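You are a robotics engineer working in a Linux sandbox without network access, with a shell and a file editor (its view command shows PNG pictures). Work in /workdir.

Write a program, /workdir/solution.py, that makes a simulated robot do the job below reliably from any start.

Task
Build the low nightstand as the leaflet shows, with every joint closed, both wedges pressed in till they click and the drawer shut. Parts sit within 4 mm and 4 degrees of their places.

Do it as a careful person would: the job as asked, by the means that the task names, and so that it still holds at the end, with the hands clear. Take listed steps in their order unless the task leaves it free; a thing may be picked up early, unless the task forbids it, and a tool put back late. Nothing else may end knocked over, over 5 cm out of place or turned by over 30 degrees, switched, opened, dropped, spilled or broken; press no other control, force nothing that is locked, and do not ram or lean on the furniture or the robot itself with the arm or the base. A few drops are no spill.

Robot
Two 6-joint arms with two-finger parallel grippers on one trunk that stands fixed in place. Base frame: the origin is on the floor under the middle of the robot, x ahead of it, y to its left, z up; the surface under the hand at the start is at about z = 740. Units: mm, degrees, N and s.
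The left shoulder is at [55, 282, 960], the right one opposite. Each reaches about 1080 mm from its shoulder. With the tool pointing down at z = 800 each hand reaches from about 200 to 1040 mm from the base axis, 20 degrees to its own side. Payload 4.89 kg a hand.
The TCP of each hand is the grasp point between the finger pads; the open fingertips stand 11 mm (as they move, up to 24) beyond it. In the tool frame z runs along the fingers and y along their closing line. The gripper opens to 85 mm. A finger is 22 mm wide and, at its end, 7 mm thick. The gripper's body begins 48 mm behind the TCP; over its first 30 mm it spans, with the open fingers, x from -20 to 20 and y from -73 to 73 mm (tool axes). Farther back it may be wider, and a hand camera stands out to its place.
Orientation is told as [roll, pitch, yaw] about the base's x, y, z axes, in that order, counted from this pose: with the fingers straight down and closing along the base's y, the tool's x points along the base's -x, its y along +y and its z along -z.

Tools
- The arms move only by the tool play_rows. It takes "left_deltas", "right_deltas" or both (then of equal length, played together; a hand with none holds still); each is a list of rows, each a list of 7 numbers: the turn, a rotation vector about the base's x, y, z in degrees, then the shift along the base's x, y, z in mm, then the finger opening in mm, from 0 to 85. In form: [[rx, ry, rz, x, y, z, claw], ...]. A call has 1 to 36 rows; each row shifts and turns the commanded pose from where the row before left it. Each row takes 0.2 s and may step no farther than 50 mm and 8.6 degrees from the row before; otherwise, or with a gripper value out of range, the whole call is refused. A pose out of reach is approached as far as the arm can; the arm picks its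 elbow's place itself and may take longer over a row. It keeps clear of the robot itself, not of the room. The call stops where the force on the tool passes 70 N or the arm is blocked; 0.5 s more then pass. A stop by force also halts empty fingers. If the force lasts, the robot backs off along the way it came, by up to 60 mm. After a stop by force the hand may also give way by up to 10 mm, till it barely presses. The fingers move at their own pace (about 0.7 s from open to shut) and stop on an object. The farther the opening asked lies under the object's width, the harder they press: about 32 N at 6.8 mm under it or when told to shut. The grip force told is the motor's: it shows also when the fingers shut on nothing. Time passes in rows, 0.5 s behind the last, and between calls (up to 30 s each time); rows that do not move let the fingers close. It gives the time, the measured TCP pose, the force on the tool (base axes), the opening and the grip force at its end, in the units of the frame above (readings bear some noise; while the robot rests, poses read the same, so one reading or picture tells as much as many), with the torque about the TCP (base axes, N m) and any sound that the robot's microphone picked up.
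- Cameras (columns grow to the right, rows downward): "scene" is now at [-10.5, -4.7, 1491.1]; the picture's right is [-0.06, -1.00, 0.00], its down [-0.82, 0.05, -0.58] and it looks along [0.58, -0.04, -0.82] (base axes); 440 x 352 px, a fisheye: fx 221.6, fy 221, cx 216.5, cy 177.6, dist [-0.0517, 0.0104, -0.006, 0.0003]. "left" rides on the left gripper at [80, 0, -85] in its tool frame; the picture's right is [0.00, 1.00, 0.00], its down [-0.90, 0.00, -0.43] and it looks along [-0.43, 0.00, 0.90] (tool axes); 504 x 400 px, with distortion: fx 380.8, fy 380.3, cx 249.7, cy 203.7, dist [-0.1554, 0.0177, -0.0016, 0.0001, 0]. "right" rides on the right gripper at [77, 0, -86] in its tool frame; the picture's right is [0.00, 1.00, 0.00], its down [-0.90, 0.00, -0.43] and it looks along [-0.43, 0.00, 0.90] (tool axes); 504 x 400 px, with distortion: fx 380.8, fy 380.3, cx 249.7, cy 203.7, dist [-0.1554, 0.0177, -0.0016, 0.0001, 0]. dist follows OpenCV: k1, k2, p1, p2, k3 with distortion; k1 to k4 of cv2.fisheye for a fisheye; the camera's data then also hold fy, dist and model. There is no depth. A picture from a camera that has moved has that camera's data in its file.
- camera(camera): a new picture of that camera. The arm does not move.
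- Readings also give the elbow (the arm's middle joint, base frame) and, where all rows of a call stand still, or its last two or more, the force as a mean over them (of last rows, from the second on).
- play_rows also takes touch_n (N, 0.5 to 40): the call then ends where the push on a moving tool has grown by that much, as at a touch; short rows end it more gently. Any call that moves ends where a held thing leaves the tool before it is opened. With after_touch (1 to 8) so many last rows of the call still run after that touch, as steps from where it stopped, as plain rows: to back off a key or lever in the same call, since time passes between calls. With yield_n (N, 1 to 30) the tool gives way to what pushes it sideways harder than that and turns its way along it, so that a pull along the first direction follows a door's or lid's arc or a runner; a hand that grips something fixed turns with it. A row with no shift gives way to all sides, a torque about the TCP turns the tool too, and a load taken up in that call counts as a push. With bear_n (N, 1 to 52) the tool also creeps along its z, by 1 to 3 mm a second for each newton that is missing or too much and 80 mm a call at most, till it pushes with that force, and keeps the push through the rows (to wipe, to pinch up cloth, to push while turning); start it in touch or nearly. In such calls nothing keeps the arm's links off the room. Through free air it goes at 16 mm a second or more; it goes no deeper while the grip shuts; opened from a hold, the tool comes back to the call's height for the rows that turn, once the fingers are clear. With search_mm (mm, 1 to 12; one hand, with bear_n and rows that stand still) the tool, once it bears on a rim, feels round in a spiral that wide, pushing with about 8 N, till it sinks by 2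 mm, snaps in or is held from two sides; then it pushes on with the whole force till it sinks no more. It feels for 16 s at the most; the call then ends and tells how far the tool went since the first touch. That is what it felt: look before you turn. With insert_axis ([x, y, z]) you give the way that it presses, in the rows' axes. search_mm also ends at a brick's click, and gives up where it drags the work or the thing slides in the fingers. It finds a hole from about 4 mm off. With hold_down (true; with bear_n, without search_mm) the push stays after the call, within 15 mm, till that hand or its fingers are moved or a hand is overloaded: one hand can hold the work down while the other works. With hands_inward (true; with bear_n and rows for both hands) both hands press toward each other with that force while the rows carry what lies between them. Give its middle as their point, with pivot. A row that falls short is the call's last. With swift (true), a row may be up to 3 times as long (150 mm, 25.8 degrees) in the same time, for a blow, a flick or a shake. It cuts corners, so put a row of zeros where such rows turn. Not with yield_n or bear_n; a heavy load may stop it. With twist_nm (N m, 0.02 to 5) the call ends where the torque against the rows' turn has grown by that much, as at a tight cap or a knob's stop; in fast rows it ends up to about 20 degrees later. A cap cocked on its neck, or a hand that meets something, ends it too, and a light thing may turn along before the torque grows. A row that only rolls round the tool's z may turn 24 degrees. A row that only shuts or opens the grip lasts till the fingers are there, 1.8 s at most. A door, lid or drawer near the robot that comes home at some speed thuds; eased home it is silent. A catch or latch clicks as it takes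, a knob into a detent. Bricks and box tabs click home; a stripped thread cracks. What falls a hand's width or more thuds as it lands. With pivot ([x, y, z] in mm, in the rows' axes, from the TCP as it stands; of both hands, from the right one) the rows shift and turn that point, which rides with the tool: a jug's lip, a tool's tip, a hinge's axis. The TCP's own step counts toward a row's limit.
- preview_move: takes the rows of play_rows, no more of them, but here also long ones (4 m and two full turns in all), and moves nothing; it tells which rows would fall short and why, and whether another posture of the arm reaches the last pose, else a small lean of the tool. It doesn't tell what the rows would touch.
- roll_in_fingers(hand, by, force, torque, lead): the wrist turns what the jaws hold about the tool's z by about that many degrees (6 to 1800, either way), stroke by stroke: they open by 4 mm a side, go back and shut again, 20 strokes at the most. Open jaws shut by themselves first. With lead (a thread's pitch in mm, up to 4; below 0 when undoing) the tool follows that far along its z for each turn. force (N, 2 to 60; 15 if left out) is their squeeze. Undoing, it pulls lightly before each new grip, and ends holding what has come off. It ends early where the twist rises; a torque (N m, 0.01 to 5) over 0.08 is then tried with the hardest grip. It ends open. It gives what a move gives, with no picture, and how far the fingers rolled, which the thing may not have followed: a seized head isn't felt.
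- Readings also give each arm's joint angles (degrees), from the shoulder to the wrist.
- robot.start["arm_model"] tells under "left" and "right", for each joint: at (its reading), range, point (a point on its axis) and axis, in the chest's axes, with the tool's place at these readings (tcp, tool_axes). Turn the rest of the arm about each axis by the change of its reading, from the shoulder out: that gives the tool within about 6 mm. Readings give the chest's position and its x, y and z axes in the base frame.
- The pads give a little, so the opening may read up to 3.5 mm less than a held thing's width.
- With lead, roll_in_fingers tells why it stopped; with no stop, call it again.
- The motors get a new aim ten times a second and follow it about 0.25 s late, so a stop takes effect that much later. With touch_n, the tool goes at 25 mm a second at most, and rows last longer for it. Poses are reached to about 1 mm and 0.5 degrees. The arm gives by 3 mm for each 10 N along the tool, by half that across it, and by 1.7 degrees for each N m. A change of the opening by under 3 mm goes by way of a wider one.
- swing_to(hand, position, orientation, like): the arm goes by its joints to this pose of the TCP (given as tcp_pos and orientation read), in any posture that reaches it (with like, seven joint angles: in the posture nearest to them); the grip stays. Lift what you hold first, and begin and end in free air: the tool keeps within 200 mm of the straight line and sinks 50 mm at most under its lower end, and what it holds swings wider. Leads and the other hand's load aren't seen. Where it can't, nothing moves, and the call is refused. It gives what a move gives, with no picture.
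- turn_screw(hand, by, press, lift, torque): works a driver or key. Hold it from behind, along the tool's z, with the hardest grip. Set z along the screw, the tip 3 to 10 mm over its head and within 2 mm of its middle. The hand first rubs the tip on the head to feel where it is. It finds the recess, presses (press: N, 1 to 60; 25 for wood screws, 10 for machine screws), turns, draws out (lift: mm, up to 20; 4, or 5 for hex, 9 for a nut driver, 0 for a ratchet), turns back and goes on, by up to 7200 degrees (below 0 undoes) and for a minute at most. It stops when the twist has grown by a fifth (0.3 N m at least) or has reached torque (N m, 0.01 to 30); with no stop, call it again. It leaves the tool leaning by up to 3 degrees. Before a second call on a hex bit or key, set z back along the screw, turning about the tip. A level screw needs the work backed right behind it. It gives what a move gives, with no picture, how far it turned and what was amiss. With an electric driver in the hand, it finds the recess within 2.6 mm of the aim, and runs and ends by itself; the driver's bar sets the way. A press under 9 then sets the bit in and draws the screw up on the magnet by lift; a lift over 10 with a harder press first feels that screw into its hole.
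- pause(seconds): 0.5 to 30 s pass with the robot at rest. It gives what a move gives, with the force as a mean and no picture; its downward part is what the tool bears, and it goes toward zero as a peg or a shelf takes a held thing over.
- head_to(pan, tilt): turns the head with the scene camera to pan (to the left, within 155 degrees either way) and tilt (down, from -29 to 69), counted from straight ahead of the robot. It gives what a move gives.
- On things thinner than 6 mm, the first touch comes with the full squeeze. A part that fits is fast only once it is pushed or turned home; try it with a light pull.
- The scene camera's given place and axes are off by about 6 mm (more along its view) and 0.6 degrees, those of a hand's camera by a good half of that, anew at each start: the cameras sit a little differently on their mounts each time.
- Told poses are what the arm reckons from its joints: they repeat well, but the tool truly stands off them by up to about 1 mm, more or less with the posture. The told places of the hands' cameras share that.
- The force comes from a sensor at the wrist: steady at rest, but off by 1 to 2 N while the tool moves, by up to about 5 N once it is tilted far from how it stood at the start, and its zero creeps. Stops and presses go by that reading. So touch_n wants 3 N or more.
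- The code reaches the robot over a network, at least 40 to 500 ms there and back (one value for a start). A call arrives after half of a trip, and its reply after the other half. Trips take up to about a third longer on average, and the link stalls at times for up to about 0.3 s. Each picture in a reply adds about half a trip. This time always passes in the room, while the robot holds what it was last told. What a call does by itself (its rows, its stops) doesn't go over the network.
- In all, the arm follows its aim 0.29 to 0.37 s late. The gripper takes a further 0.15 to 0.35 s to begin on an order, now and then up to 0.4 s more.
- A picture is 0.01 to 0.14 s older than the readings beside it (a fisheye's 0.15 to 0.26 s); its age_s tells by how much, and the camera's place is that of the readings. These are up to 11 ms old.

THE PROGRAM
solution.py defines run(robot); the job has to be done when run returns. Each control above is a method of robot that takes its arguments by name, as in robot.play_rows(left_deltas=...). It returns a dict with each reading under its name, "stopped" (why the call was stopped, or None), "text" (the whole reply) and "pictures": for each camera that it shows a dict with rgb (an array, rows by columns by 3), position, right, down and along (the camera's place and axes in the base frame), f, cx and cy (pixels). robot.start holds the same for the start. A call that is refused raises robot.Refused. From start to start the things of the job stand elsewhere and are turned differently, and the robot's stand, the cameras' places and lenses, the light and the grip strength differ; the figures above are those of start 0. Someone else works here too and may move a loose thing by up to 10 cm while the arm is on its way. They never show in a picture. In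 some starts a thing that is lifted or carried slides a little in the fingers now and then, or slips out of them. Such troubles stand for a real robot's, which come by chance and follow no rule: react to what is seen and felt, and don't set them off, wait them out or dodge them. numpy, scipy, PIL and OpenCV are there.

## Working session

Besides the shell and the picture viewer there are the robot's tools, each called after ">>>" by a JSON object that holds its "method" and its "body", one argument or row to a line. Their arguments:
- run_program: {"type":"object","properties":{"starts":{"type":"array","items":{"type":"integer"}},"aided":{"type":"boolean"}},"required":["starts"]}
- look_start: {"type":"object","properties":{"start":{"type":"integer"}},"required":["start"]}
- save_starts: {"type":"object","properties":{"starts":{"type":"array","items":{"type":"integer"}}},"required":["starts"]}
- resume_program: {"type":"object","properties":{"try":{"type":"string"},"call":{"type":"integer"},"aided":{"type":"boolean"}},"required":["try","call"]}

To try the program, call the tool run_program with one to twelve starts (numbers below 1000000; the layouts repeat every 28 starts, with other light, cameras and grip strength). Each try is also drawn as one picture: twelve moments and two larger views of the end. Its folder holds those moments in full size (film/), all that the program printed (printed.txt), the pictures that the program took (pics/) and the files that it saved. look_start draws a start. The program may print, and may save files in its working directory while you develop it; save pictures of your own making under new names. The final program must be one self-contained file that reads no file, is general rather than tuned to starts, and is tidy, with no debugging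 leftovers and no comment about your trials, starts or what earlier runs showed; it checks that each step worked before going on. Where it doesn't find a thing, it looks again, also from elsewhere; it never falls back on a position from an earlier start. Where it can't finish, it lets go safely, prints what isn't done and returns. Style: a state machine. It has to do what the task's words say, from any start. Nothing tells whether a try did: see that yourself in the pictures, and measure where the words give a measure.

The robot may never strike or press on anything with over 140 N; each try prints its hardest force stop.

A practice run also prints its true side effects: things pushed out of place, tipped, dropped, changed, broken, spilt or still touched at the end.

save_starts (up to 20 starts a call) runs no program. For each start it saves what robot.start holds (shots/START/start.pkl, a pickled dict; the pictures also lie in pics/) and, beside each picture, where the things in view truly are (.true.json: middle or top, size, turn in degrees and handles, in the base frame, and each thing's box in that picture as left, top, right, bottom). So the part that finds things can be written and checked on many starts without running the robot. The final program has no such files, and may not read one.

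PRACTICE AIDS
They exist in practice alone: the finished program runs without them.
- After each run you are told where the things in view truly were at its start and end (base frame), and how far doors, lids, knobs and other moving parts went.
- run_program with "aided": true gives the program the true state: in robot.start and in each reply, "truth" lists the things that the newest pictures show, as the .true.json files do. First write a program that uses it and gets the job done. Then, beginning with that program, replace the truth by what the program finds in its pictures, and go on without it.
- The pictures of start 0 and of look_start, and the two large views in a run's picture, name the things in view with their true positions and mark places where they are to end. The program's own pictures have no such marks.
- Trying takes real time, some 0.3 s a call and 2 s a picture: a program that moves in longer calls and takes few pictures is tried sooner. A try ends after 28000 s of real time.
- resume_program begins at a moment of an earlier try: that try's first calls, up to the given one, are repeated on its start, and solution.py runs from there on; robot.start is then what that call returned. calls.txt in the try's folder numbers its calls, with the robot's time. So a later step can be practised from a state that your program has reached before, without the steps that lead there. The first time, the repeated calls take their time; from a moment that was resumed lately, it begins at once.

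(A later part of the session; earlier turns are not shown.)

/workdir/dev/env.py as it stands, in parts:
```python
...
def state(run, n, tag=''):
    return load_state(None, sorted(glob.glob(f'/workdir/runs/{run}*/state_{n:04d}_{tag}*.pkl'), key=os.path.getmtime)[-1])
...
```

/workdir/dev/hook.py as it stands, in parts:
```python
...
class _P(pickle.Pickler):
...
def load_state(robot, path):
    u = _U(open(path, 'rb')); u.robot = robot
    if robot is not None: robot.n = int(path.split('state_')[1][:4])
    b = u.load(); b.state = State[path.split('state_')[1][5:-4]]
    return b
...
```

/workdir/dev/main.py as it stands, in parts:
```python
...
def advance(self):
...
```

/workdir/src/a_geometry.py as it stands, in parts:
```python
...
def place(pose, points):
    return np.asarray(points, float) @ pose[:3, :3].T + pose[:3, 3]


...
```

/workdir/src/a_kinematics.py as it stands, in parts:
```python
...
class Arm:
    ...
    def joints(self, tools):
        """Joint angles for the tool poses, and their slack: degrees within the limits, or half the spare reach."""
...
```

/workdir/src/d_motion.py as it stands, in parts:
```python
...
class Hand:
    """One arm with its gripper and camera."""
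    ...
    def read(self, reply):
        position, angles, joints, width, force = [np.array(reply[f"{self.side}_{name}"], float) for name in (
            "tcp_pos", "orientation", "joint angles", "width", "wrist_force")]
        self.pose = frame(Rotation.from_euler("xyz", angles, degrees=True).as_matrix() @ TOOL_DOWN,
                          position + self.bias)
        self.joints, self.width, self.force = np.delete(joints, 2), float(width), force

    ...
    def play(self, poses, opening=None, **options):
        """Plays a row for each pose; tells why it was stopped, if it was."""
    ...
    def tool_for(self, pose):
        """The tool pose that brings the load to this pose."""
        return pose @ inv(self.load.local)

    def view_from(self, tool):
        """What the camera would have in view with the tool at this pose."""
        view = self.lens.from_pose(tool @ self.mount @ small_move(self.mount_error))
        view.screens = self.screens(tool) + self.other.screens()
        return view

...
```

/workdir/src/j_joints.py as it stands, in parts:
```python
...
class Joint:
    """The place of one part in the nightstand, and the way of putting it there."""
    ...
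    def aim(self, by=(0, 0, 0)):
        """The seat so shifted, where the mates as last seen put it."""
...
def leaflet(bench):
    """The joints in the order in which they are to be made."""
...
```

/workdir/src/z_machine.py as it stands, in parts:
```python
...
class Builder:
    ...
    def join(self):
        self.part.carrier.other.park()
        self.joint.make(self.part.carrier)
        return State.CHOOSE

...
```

>>> {"method": "run_program", "body": {
  "starts": [1,2,3,4,5,6,7,8,9,10,11,12]
}}

```text
start 1: the program ran to its end; ended at 42 s after 26 calls; force stops 0; side effects: none; picture: runs/023_start1/film.png
truly, at the start (base frame, mm): nightstand base middle [962.0, -100.0, 759.0], turned -89.0 degrees; grooved post middle [910.0, -301.0, 755.0], turned -92.0 degrees; left side arm middle [780.0, -553.0, 765.0], turned 154.0 degrees; grooved post middle [917.0, -397.0, 755.0], turned -90.0 degrees; right side arm middle [944.0, -587.0, 765.0], turned 34.0 degrees; back board middle [900.0, 97.0, 791.0], turned 0.0 degrees; back board middle [900.0, 147.0, 791.0], turned 0.0 degrees; back board middle [900.0, 197.0, 791.0], turned 0.0 degrees; lugged top panel middle [900.0, 247.0, 861.0], turned 0.0 degrees; oak-fronted drawer box middle [897.0, 423.0, 790.0], turned -176.0 degrees; walnut wedge middle [753.0, -80.0, 765.0], turned -90.0 degrees; walnut wedge middle [753.0, -140.0, 765.0], turned -90.0 degrees
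truly, at the end (base frame, mm): nightstand base middle [962.0, -100.0, 759.0], turned -89.0 degrees; grooved post middle [910.0, -301.0, 755.0], turned -92.0 degrees; left side arm middle [780.0, -553.0, 765.0], turned 154.0 degrees; grooved post middle [917.0, -397.0, 755.0], turned -90.0 degrees; right side arm middle [944.0, -587.0, 765.0], turned 34.0 degrees; back board middle [900.0, 97.0, 791.0], turned 0.0 degrees; back board middle [900.0, 147.0, 791.0], turned 0.0 degrees; back board middle [900.0, 197.0, 791.0], turned 0.0 degrees; lugged top panel middle [900.0, 247.0, 861.0], turned 0.0 degrees; oak-fronted drawer box middle [897.0, 423.0, 790.0], turned -176.0 degrees
calls 26 t 41.6 made 0

start 2: the program ran to its end; ended at 39 s after 26 calls; force stops 0; side effects: none; picture: runs/023_start2/film.png
truly, at the start (base frame, mm): nightstand base middle [926.0, -108.0, 759.0], turned -80.0 degrees; grooved post middle [905.0, -315.0, 755.0], turned -89.0 degrees; left side arm middle [789.0, -572.0, 765.0], turned 156.0 degrees; grooved post middle [907.0, -379.0, 755.0], turned -90.0 degrees; right side arm middle [1094.0, -554.0, 765.0], turned 19.0 degrees; back board middle [900.0, 97.0, 791.0], turned 0.0 degrees; back board middle [900.0, 147.0, 791.0], turned 0.0 degrees; back board middle [900.0, 197.0, 791.0], turned 0.0 degrees; lugged top panel middle [900.0, 247.0, 861.0], turned 0.0 degrees; oak-fronted drawer box middle [918.0, 409.0, 790.0], turned 175.0 degrees; walnut wedge middle [753.0, -80.0, 765.0], turned -90.0 degrees; walnut wedge middle [753.0, -140.0, 765.0], turned -90.0 degrees
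truly, at the end (base frame, mm): nightstand base middle [926.0, -108.0, 759.0], turned -80.0 degrees; grooved post middle [905.0, -315.0, 755.0], turned -89.0 degrees; left side arm middle [789.0, -572.0, 765.0], turned 156.0 degrees; grooved post middle [907.0, -379.0, 755.0], turned -90.0 degrees; right side arm middle [1094.0, -554.0, 765.0], turned 19.0 degrees; back board middle [900.0, 97.0, 791.0], turned 0.0 degrees; back board middle [900.0, 147.0, 791.0], turned 0.0 degrees; back board middle [900.0, 197.0, 791.0], turned 0.0 degrees; lugged top panel middle [900.0, 247.0, 861.0], turned 0.0 degrees; oak-fronted drawer box middle [918.0, 409.0, 790.0], turned 175.0 degrees
calls 26 t 38.8 made 0

start 3: the program ran to its end; ended at 49 s after 26 calls; force stops 0; side effects: none; picture: runs/023_start3/film.png
truly, at the start (base frame, mm): nightstand base middle [950.0, -111.0, 759.0], turned -85.0 degrees; grooved post middle [907.0, -327.0, 755.0], turned -89.0 degrees; left side arm middle [788.0, -560.0, 765.0], turned 163.0 degrees; grooved post middle [943.0, -390.0, 755.0], turned -91.0 degrees; right side arm middle [943.0, -592.0, 765.0], turned 27.0 degrees; back board middle [900.0, 97.0, 791.0], turned 0.0 degrees; back board middle [900.0, 147.0, 791.0], turned 0.0 degrees; back board middle [900.0, 197.0, 791.0], turned 0.0 degrees; lugged top panel middle [900.0, 247.0, 861.0], turned 0.0 degrees; oak-fronted drawer box middle [898.0, 414.0, 790.0], turned 174.0 degrees; walnut wedge middle [753.0, -80.0, 765.0], turned -90.0 degrees; walnut wedge middle [753.0, -140.0, 765.0], turned -90.0 degrees
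truly, at the end (base frame, mm): nightstand base middle [950.0, -111.0, 759.0], turned -85.0 degrees; grooved post middle [907.0, -327.0, 755.0], turned -89.0 degrees; left side arm middle [788.0, -560.0, 765.0], turned 163.0 degrees; grooved post middle [943.0, -390.0, 755.0], turned -91.0 degrees; right side arm middle [943.0, -592.0, 765.0], turned 27.0 degrees; back board middle [900.0, 97.0, 791.0], turned 0.0 degrees; back board middle [900.0, 147.0, 791.0], turned 0.0 degrees; back board middle [900.0, 197.0, 791.0], turned 0.0 degrees; lugged top panel middle [900.0, 247.0, 861.0], turned 0.0 degrees; oak-fronted drawer box middle [898.0, 414.0, 790.0], turned 174.0 degrees
calls 26 t 48.7 made 0

start 4: the program ran to its end; ended at 38 s after 26 calls; force stops 0; side effects: none; picture: runs/023_start4/film.png
truly, at the start (base frame, mm): nightstand base middle [937.0, -112.0, 759.0], turned -86.0 degrees; grooved post middle [895.0, -312.0, 755.0], turned -91.0 degrees; left side arm middle [802.0, -547.0, 765.0], turned 164.0 degrees; grooved post middle [897.0, -376.0, 755.0], turned -89.0 degrees; right side arm middle [1025.0, -554.0, 765.0], turned 45.0 degrees; back board middle [900.0, 97.0, 791.0], turned 0.0 degrees; back board middle [900.0, 147.0, 791.0], turned 0.0 degrees; back board middle [900.0, 197.0, 791.0], turned 0.0 degrees; lugged top panel middle [900.0, 247.0, 861.0], turned 0.0 degrees; oak-fronted drawer box middle [961.0, 408.0, 790.0], turned -179.0 degrees; walnut wedge middle [753.0, -80.0, 765.0], turned -90.0 degrees; walnut wedge middle [753.0, -140.0, 765.0], turned -90.0 degrees
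truly, at the end (base frame, mm): nightstand base middle [937.0, -112.0, 759.0], turned -86.0 degrees; grooved post middle [895.0, -312.0, 755.0], turned -91.0 degrees; left side arm middle [802.0, -547.0, 765.0], turned 164.0 degrees; grooved post middle [897.0, -376.0, 755.0], turned -89.0 degrees; right side arm middle [1025.0, -554.0, 765.0], turned 45.0 degrees; back board middle [900.0, 97.0, 791.0], turned 0.0 degrees; back board middle [900.0, 147.0, 791.0], turned 0.0 degrees; back board middle [900.0, 197.0, 791.0], turned 0.0 degrees; lugged top panel middle [900.0, 247.0, 861.0], turned 0.0 degrees; oak-fronted drawer box middle [961.0, 408.0, 790.0], turned -179.0 degrees
calls 26 t 38.0 made 0

start 5: the program ran to its end; ended at 39 s after 26 calls; force stops 0; side effects: none; picture: runs/023_start5/film.png
truly, at the start (base frame, mm): nightstand base middle [926.0, -108.0, 759.0], turned -94.0 degrees; grooved post middle [880.0, -311.0, 755.0], turned -89.0 degrees; left side arm middle [793.0, -556.0, 765.0], turned 165.0 degrees; grooved post middle [892.0, -385.0, 755.0], turned -94.0 degrees; right side arm middle [1036.0, -569.0, 765.0], turned 19.0 degrees; back board middle [900.0, 97.0, 791.0], turned 0.0 degrees; back board middle [900.0, 147.0, 791.0], turned 0.0 degrees; back board middle [900.0, 197.0, 791.0], turned 0.0 degrees; lugged top panel middle [900.0, 247.0, 861.0], turned 0.0 degrees; oak-fronted drawer box middle [905.0, 421.0, 790.0], turned -177.0 degrees; walnut wedge middle [753.0, -80.0, 765.0], turned -90.0 degrees; walnut wedge middle [753.0, -140.0, 765.0], turned -90.0 degrees
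truly, at the end (base frame, mm): nightstand base middle [926.0, -108.0, 759.0], turned -94.0 degrees; grooved post middle [880.0, -311.0, 755.0], turned -89.0 degrees; left side arm middle [793.0, -556.0, 765.0], turned 165.0 degrees; grooved post middle [892.0, -385.0, 755.0], turned -94.0 degrees; right side arm middle [1036.0, -569.0, 765.0], turned 19.0 degrees; back board middle [900.0, 97.0, 791.0], turned 0.0 degrees; back board middle [900.0, 147.0, 791.0], turned 0.0 degrees; back board middle [900.0, 197.0, 791.0], turned 0.0 degrees; lugged top panel middle [900.0, 247.0, 861.0], turned 0.0 degrees; oak-fronted drawer box middle [905.0, 421.0, 790.0], turned -177.0 degrees
calls 26 t 39.3 made 0

start 6: the program ran to its end; ended at 40 s after 26 calls; force stops 0; side effects: none; picture: runs/023_start6/film.png
truly, at the start (base frame, mm): nightstand base middle [927.0, -95.0, 759.0], turned -92.0 degrees; grooved post middle [892.0, -319.0, 755.0], turned -90.0 degrees; left side arm middle [807.0, -555.0, 765.0], turned 163.0 degrees; grooved post middle [912.0, -385.0, 755.0], turned -94.0 degrees; right side arm middle [1072.0, -564.0, 765.0], turned 10.0 degrees; back board middle [900.0, 97.0, 791.0], turned 0.0 degrees; back board middle [900.0, 147.0, 791.0], turned 0.0 degrees; back board middle [900.0, 197.0, 791.0], turned 0.0 degrees; lugged top panel middle [900.0, 247.0, 861.0], turned 0.0 degrees; oak-fronted drawer box middle [884.0, 418.0, 790.0], turned 180.0 degrees; walnut wedge middle [753.0, -80.0, 765.0], turned -90.0 degrees; walnut wedge middle [753.0, -140.0, 765.0], turned -90.0 degrees
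truly, at the end (base frame, mm): nightstand base middle [927.0, -95.0, 759.0], turned -92.0 degrees; grooved post middle [892.0, -319.0, 755.0], turned -90.0 degrees; left side arm middle [807.0, -555.0, 765.0], turned 163.0 degrees; grooved post middle [912.0, -385.0, 755.0], turned -94.0 degrees; right side arm middle [1072.0, -564.0, 765.0], turned 10.0 degrees; back board middle [900.0, 97.0, 791.0], turned 0.0 degrees; back board middle [900.0, 147.0, 791.0], turned 0.0 degrees; back board middle [900.0, 197.0, 791.0], turned 0.0 degrees; lugged top panel middle [900.0, 247.0, 861.0], turned 0.0 degrees; oak-fronted drawer box middle [884.0, 418.0, 790.0], turned 180.0 degrees
calls 26 t 39.9 made 0

start 7: the program ran to its end; ended at 39 s after 26 calls; force stops 0; side effects: none; picture: runs/023_start7/film.png
truly, at the start (base frame, mm): nightstand base middle [934.0, -100.0, 759.0], turned -92.0 degrees; grooved post middle [921.0, -322.0, 755.0], turned -90.0 degrees; left side arm middle [796.0, -579.0, 765.0], turned 146.0 degrees; grooved post middle [889.0, -374.0, 755.0], turned -89.0 degrees; right side arm middle [996.0, -548.0, 765.0], turned 17.0 degrees; back board middle [900.0, 97.0, 791.0], turned 0.0 degrees; back board middle [900.0, 147.0, 791.0], turned 0.0 degrees; back board middle [900.0, 197.0, 791.0], turned 0.0 degrees; lugged top panel middle [900.0, 247.0, 861.0], turned 0.0 degrees; oak-fronted drawer box middle [940.0, 408.0, 790.0], turned 174.0 degrees; walnut wedge middle [753.0, -80.0, 765.0], turned -90.0 degrees; walnut wedge middle [753.0, -140.0, 765.0], turned -90.0 degrees
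truly, at the end (base frame, mm): nightstand base middle [934.0, -100.0, 759.0], turned -92.0 degrees; grooved post middle [921.0, -322.0, 755.0], turned -90.0 degrees; left side arm middle [796.0, -579.0, 765.0], turned 146.0 degrees; grooved post middle [889.0, -374.0, 755.0], turned -89.0 degrees; right side arm middle [996.0, -548.0, 765.0], turned 17.0 degrees; back board middle [900.0, 97.0, 791.0], turned 0.0 degrees; back board middle [900.0, 147.0, 791.0], turned 0.0 degrees; back board middle [900.0, 197.0, 791.0], turned 0.0 degrees; lugged top panel middle [900.0, 247.0, 861.0], turned 0.0 degrees; oak-fronted drawer box middle [940.0, 408.0, 790.0], turned 174.0 degrees; walnut wedge middle [753.0, -140.0, 765.0], turned -90.0 degrees
calls 26 t 38.9 made 0

start 8: the program ran to its end; ended at 43 s after 26 calls; force stops 0; side effects: none; picture: runs/023_start8/film.png
truly, at the start (base frame, mm): nightstand base middle [922.0, -120.0, 759.0], turned -85.0 degrees; grooved post middle [928.0, -318.0, 755.0], turned -92.0 degrees; left side arm middle [817.0, -575.0, 765.0], turned 151.0 degrees; grooved post middle [905.0, -385.0, 755.0], turned -92.0 degrees; right side arm middle [973.0, -557.0, 765.0], turned 29.0 degrees; back board middle [900.0, 97.0, 791.0], turned 0.0 degrees; back board middle [900.0, 147.0, 791.0], turned 0.0 degrees; back board middle [900.0, 197.0, 791.0], turned 0.0 degrees; lugged top panel middle [900.0, 247.0, 861.0], turned 0.0 degrees; oak-fronted drawer box middle [984.0, 406.0, 790.0], turned -178.0 degrees; walnut wedge middle [753.0, -80.0, 765.0], turned -90.0 degrees; walnut wedge middle [753.0, -140.0, 765.0], turned -90.0 degrees
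truly, at the end (base frame, mm): nightstand base middle [922.0, -120.0, 759.0], turned -85.0 degrees; grooved post middle [928.0, -318.0, 755.0], turned -92.0 degrees; left side arm middle [817.0, -575.0, 765.0], turned 151.0 degrees; grooved post middle [905.0, -385.0, 755.0], turned -92.0 degrees; right side arm middle [973.0, -557.0, 765.0], turned 29.0 degrees; back board middle [900.0, 97.0, 791.0], turned 0.0 degrees; back board middle [900.0, 147.0, 791.0], turned 0.0 degrees; back board middle [900.0, 197.0, 791.0], turned 0.0 degrees; lugged top panel middle [900.0, 247.0, 861.0], turned 0.0 degrees; oak-fronted drawer box middle [984.0, 406.0, 790.0], turned -178.0 degrees
calls 26 t 42.7 made 0

start 9: the program ran to its end; ended at 45 s after 26 calls; force stops 0; side effects: none; picture: runs/023_start9/film.png
truly, at the start (base frame, mm): nightstand base middle [918.0, -111.0, 759.0], turned -91.0 degrees; grooved post middle [887.0, -304.0, 755.0], turned -90.0 degrees; left side arm middle [817.0, -564.0, 765.0], turned 161.0 degrees; grooved post middle [898.0, -381.0, 755.0], turned -90.0 degrees; right side arm middle [1022.0, -562.0, 765.0], turned 15.0 degrees; back board middle [900.0, 97.0, 791.0], turned 0.0 degrees; back board middle [900.0, 147.0, 791.0], turned 0.0 degrees; back board middle [900.0, 197.0, 791.0], turned 0.0 degrees; lugged top panel middle [900.0, 247.0, 861.0], turned 0.0 degrees; oak-fronted drawer box middle [945.0, 399.0, 790.0], turned 172.0 degrees; walnut wedge middle [753.0, -80.0, 765.0], turned -90.0 degrees; walnut wedge middle [753.0, -140.0, 765.0], turned -90.0 degrees
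truly, at the end (base frame, mm): nightstand base middle [918.0, -111.0, 759.0], turned -91.0 degrees; grooved post middle [887.0, -304.0, 755.0], turned -90.0 degrees; left side arm middle [817.0, -564.0, 765.0], turned 161.0 degrees; grooved post middle [898.0, -381.0, 755.0], turned -90.0 degrees; right side arm middle [1022.0, -562.0, 765.0], turned 15.0 degrees; back board middle [900.0, 97.0, 791.0], turned 0.0 degrees; back board middle [900.0, 147.0, 791.0], turned 0.0 degrees; back board middle [900.0, 197.0, 791.0], turned 0.0 degrees; lugged top panel middle [900.0, 247.0, 861.0], turned 0.0 degrees; oak-fronted drawer box middle [945.0, 399.0, 790.0], turned 172.0 degrees
calls 26 t 45.2 made 0

start 10: the program ran to its end; ended at 48 s after 26 calls; force stops 0; side effects: none; picture: runs/023_start10/film.png
truly, at the start (base frame, mm): nightstand base middle [920.0, -104.0, 759.0], turned -95.0 degrees; grooved post middle [924.0, -317.0, 755.0], turned -94.0 degrees; left side arm middle [808.0, -565.0, 765.0], turned 164.0 degrees; grooved post middle [913.0, -387.0, 755.0], turned -93.0 degrees; right side arm middle [1032.0, -559.0, 765.0], turned 7.0 degrees; back board middle [900.0, 97.0, 791.0], turned 0.0 degrees; back board middle [900.0, 147.0, 791.0], turned 0.0 degrees; back board middle [900.0, 197.0, 791.0], turned 0.0 degrees; lugged top panel middle [900.0, 247.0, 861.0], turned 0.0 degrees; oak-fronted drawer box middle [903.0, 402.0, 790.0], turned -173.0 degrees; walnut wedge middle [753.0, -80.0, 765.0], turned -90.0 degrees; walnut wedge middle [753.0, -140.0, 765.0], turned -90.0 degrees
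truly, at the end (base frame, mm): nightstand base middle [920.0, -104.0, 759.0], turned -95.0 degrees; grooved post middle [924.0, -317.0, 755.0], turned -94.0 degrees; left side arm middle [808.0, -565.0, 765.0], turned 164.0 degrees; grooved post middle [913.0, -387.0, 755.0], turned -93.0 degrees; right side arm middle [1032.0, -559.0, 765.0], turned 7.0 degrees; back board middle [900.0, 97.0, 791.0], turned 0.0 degrees; back board middle [900.0, 147.0, 791.0], turned 0.0 degrees; back board middle [900.0, 197.0, 791.0], turned 0.0 degrees; lugged top panel middle [900.0, 247.0, 861.0], turned 0.0 degrees; oak-fronted drawer box middle [903.0, 402.0, 790.0], turned -173.0 degrees
calls 26 t 47.3 made 0

start 11: the program ran to its end; ended at 41 s after 26 calls; force stops 0; side effects: none; picture: runs/023_start11/film.png
truly, at the start (base frame, mm): nightstand base middle [917.0, -119.0, 759.0], turned -87.0 degrees; grooved post middle [905.0, -315.0, 755.0], turned -89.0 degrees; left side arm middle [778.0, -582.0, 765.0], turned 152.0 degrees; grooved post middle [943.0, -392.0, 755.0], turned -91.0 degrees; right side arm middle [1008.0, -554.0, 765.0], turned -2.0 degrees; back board middle [900.0, 97.0, 791.0], turned 0.0 degrees; back board middle [900.0, 147.0, 791.0], turned 0.0 degrees; back board middle [900.0, 197.0, 791.0], turned 0.0 degrees; lugged top panel middle [900.0, 247.0, 861.0], turned 0.0 degrees; oak-fronted drawer box middle [892.0, 427.0, 790.0], turned -176.0 degrees; walnut wedge middle [753.0, -80.0, 765.0], turned -90.0 degrees; walnut wedge middle [753.0, -140.0, 765.0], turned -90.0 degrees
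truly, at the end (base frame, mm): nightstand base middle [917.0, -119.0, 759.0], turned -87.0 degrees; grooved post middle [905.0, -315.0, 755.0], turned -89.0 degrees; left side arm middle [778.0, -582.0, 765.0], turned 152.0 degrees; grooved post middle [943.0, -392.0, 755.0], turned -91.0 degrees; right side arm middle [1008.0, -554.0, 765.0], turned -2.0 degrees; back board middle [900.0, 97.0, 791.0], turned 0.0 degrees; back board middle [900.0, 147.0, 791.0], turned 0.0 degrees; back board middle [900.0, 197.0, 791.0], turned 0.0 degrees; lugged top panel middle [900.0, 247.0, 861.0], turned 0.0 degrees; oak-fronted drawer box middle [892.0, 427.0, 790.0], turned -176.0 degrees
calls 26 t 40.9 made 0

start 12: the program ran to its end; ended at 40 s after 26 calls; force stops 0; side effects: none; picture: runs/023_start12/film.png
truly, at the start (base frame, mm): nightstand base middle [936.0, -113.0, 759.0], turned -83.0 degrees; grooved post middle [930.0, -322.0, 755.0], turned -92.0 degrees; left side arm middle [808.0, -560.0, 765.0], turned 143.0 degrees; grooved post middle [876.0, -385.0, 755.0], turned -91.0 degrees; right side arm middle [990.0, -586.0, 765.0], turned 37.0 degrees; back board middle [900.0, 97.0, 791.0], turned 0.0 degrees; back board middle [900.0, 147.0, 791.0], turned 0.0 degrees; back board middle [900.0, 197.0, 791.0], turned 0.0 degrees; lugged top panel middle [900.0, 247.0, 861.0], turned 0.0 degrees; oak-fronted drawer box middle [896.0, 411.0, 790.0], turned -173.0 degrees; walnut wedge middle [753.0, -80.0, 765.0], turned -90.0 degrees; walnut wedge middle [753.0, -140.0, 765.0], turned -90.0 degrees
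truly, at the end (base frame, mm): nightstand base middle [936.0, -113.0, 759.0], turned -83.0 degrees; grooved post middle [930.0, -322.0, 755.0], turned -92.0 degrees; left side arm middle [808.0, -560.0, 765.0], turned 143.0 degrees; grooved post middle [876.0, -385.0, 755.0], turned -91.0 degrees; right side arm middle [990.0, -586.0, 765.0], turned 37.0 degrees; back board middle [900.0, 97.0, 791.0], turned 0.0 degrees; back board middle [900.0, 147.0, 791.0], turned 0.0 degrees; back board middle [900.0, 197.0, 791.0], turned 0.0 degrees; lugged top panel middle [900.0, 247.0, 861.0], turned 0.0 degrees; oak-fronted drawer box middle [896.0, 411.0, 790.0], turned -173.0 degrees
calls 26 t 39.9 made 0
```

```bash
cd /workdir; cat runs/023_*/printed.txt | sort | uniq -c | sort -rn | grep -v calls | head; cat > dev/mock.py <<'E'
"""mock.py run-prefix [call tag]: the state machine with perfect seeing and moving, to test the planning"""
exec(open('/workdir/dev/env.py').read())
import traceback
V = int(os.environ.get('V', 0))
def _play(self, poses, opening=None, **o):
    if opening is not None:
        self.opening = opening; f = sys._getframe(2)
        self.width = f.f_locals['width'] if opening == 0 and f.f_code.co_name == 'take' else opening
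    q, s = self.arm.joints(np.array(poses))
    if s.min() < -2.4: print('   UNREACHED', sys._getframe(2).f_code.co_name, sys._getframe(3).f_code.co_name, s.min())
    self.pose, self.joints = poses[-1], q[-1]; STATS['rows'] += len(poses) + 5
    if self.load:
        STATS['carry'] += (len(poses) + 5) / 5
    return 'touch' if o.get('touch_n', 99) < 10 else None
Hand.play = _play
def _look(self):
    STATS['looks'] += 1; v = self.view_from(self.pose); v.hand = self; return v
Hand.look = _look
def confirm(*a, **k): pass
def confirm_all(*a, **k): pass
def fit(*a, **k): pass
def _insert(self, hand, part):
    hand.play([hand.tool_for(self.aim(self.way[0]))]); return True
for c in [Joint] + Joint.__subclasses__():
    c.insert = _insert
    c.finish = lambda self, hand: setattr(self.part, 'local', self.seat)
def simulate(B):
    global STATS
    STATS = collections.Counter(); out = []; t00 = time.process_time()
    B.bench.robot = None
    old = {j.name: j.part for j in B.joints}; B.joints = leaflet(B.bench)
    for j in B.joints: j.part = old.get(j.name)
    for n in range(150):
        s = B.state; t0 = time.process_time()
        if s.name in ('END', 'RECOVER'): break
        B.advance()
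        if s.name in ('PULL', 'PICK_UP', 'SET_DOWN', 'HAND_OVER', 'JOIN', 'TOW'):
            out.append({'PULL': 'pull', 'PICK_UP': 'P' + 'LR'[B.step.hold[0]] if s.name == 'PICK_UP' else '', 'SET_DOWN': 'down', 'HAND_OVER': 'over', 'JOIN': f'[{B.joint.name}]', 'TOW': 'TOW'}[s.name])
        if V and s.name == 'PLAN' and hasattr(B.step, 'hold'):
            g = B.grasps; i = B.step.hold[1]
            print(B.joint.name, B.state.name, 'hand', B.step.hold[0], 'w', g.widths[i], 'cover %.2f' % g.covers[i], g.poses[i][:3, 3].round(), g.poses[i][:3, 2], 'station', None if B.step.station is None else place(B.step.station, B.part.shape.centroid).round(), '%.1fs' % (time.process_time() - t0))
    print(' '.join(out), B.state.name, B.joint and B.joint.name, dict(STATS), '%.0fs' % (time.process_time() - t00), flush=True)
    return B
if __name__ == '__main__':
    for run in sys.argv[1:]:
        run, n, tag = (run.split(':') + ['26', 'CHOOSE'])[:3]
        f = sorted(glob.glob(f'/workdir/runs/{run}/state_{int(n):04d}_{tag}*.pkl'))
        print(run, end=': ')
        try:
            B = simulate(load_state(None, f[-1]))
            os.chdir('/tmp'); B.grasps = None
            with open(f'/tmp/mock_{run}.pkl', 'wb') as fh: _P(fh).dump(B)
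        except Exception: print(traceback.format_exc()[-900:])
E
ls runs/023_start1; 
```

```text
calls.txt
film
film.png
log.txt
ov
pics
printed.txt
solution.py
state_0000_SURVEY.pkl
```

```bash
cd /workdir; ls; wc -l src/*.py dev/*; ls runs 2>/dev/null | tail -30
```

```text
__pycache__
bak
dev
pics
runs
shots
solution.py
src
start0
   257 src/a_geometry.py
    96 src/a_kinematics.py
    49 src/b_parts.py
   315 src/c_vision.py
   244 src/d_motion.py
    29 src/e_bench.py
   228 src/f_finding.py
   116 src/g_grasps.py
   296 src/h_planning.py
   127 src/i_handling.py
   152 src/j_joints.py
   117 src/z_machine.py
    25 dev/ba.py
    74 dev/ba0.py
     4 dev/build.py
     6 dev/ed.py
    45 dev/env.py
    38 dev/feas.py
    46 dev/hook.py
     4 dev/last.sh
    42 dev/lib0.py
    86 dev/main.py
    29 dev/meas.py
     6 dev/mk.sh
    53 dev/mock.py
    12 dev/ov.py
    15 dev/pk.py
    12 dev/up.py
    40 dev/x1.py
    23 dev/x2.py
    48 dev/x3.py
    22 dev/x4.py
    42 dev/xlib.py
  2698 total
007_start17
007_start2
007_start4
008_start0
009_start0
010_start0
011_start0
012_start0
013_start0
014_start0
015_start0
016_start0
017_start0
018_start0
019_start0
020_start0
021_start0
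022_start0
023_start1
023_start10
023_start11
023_start12
023_start2
023_start3
023_start4
023_start5
023_start6
023_start7
023_start8
023_start9
```

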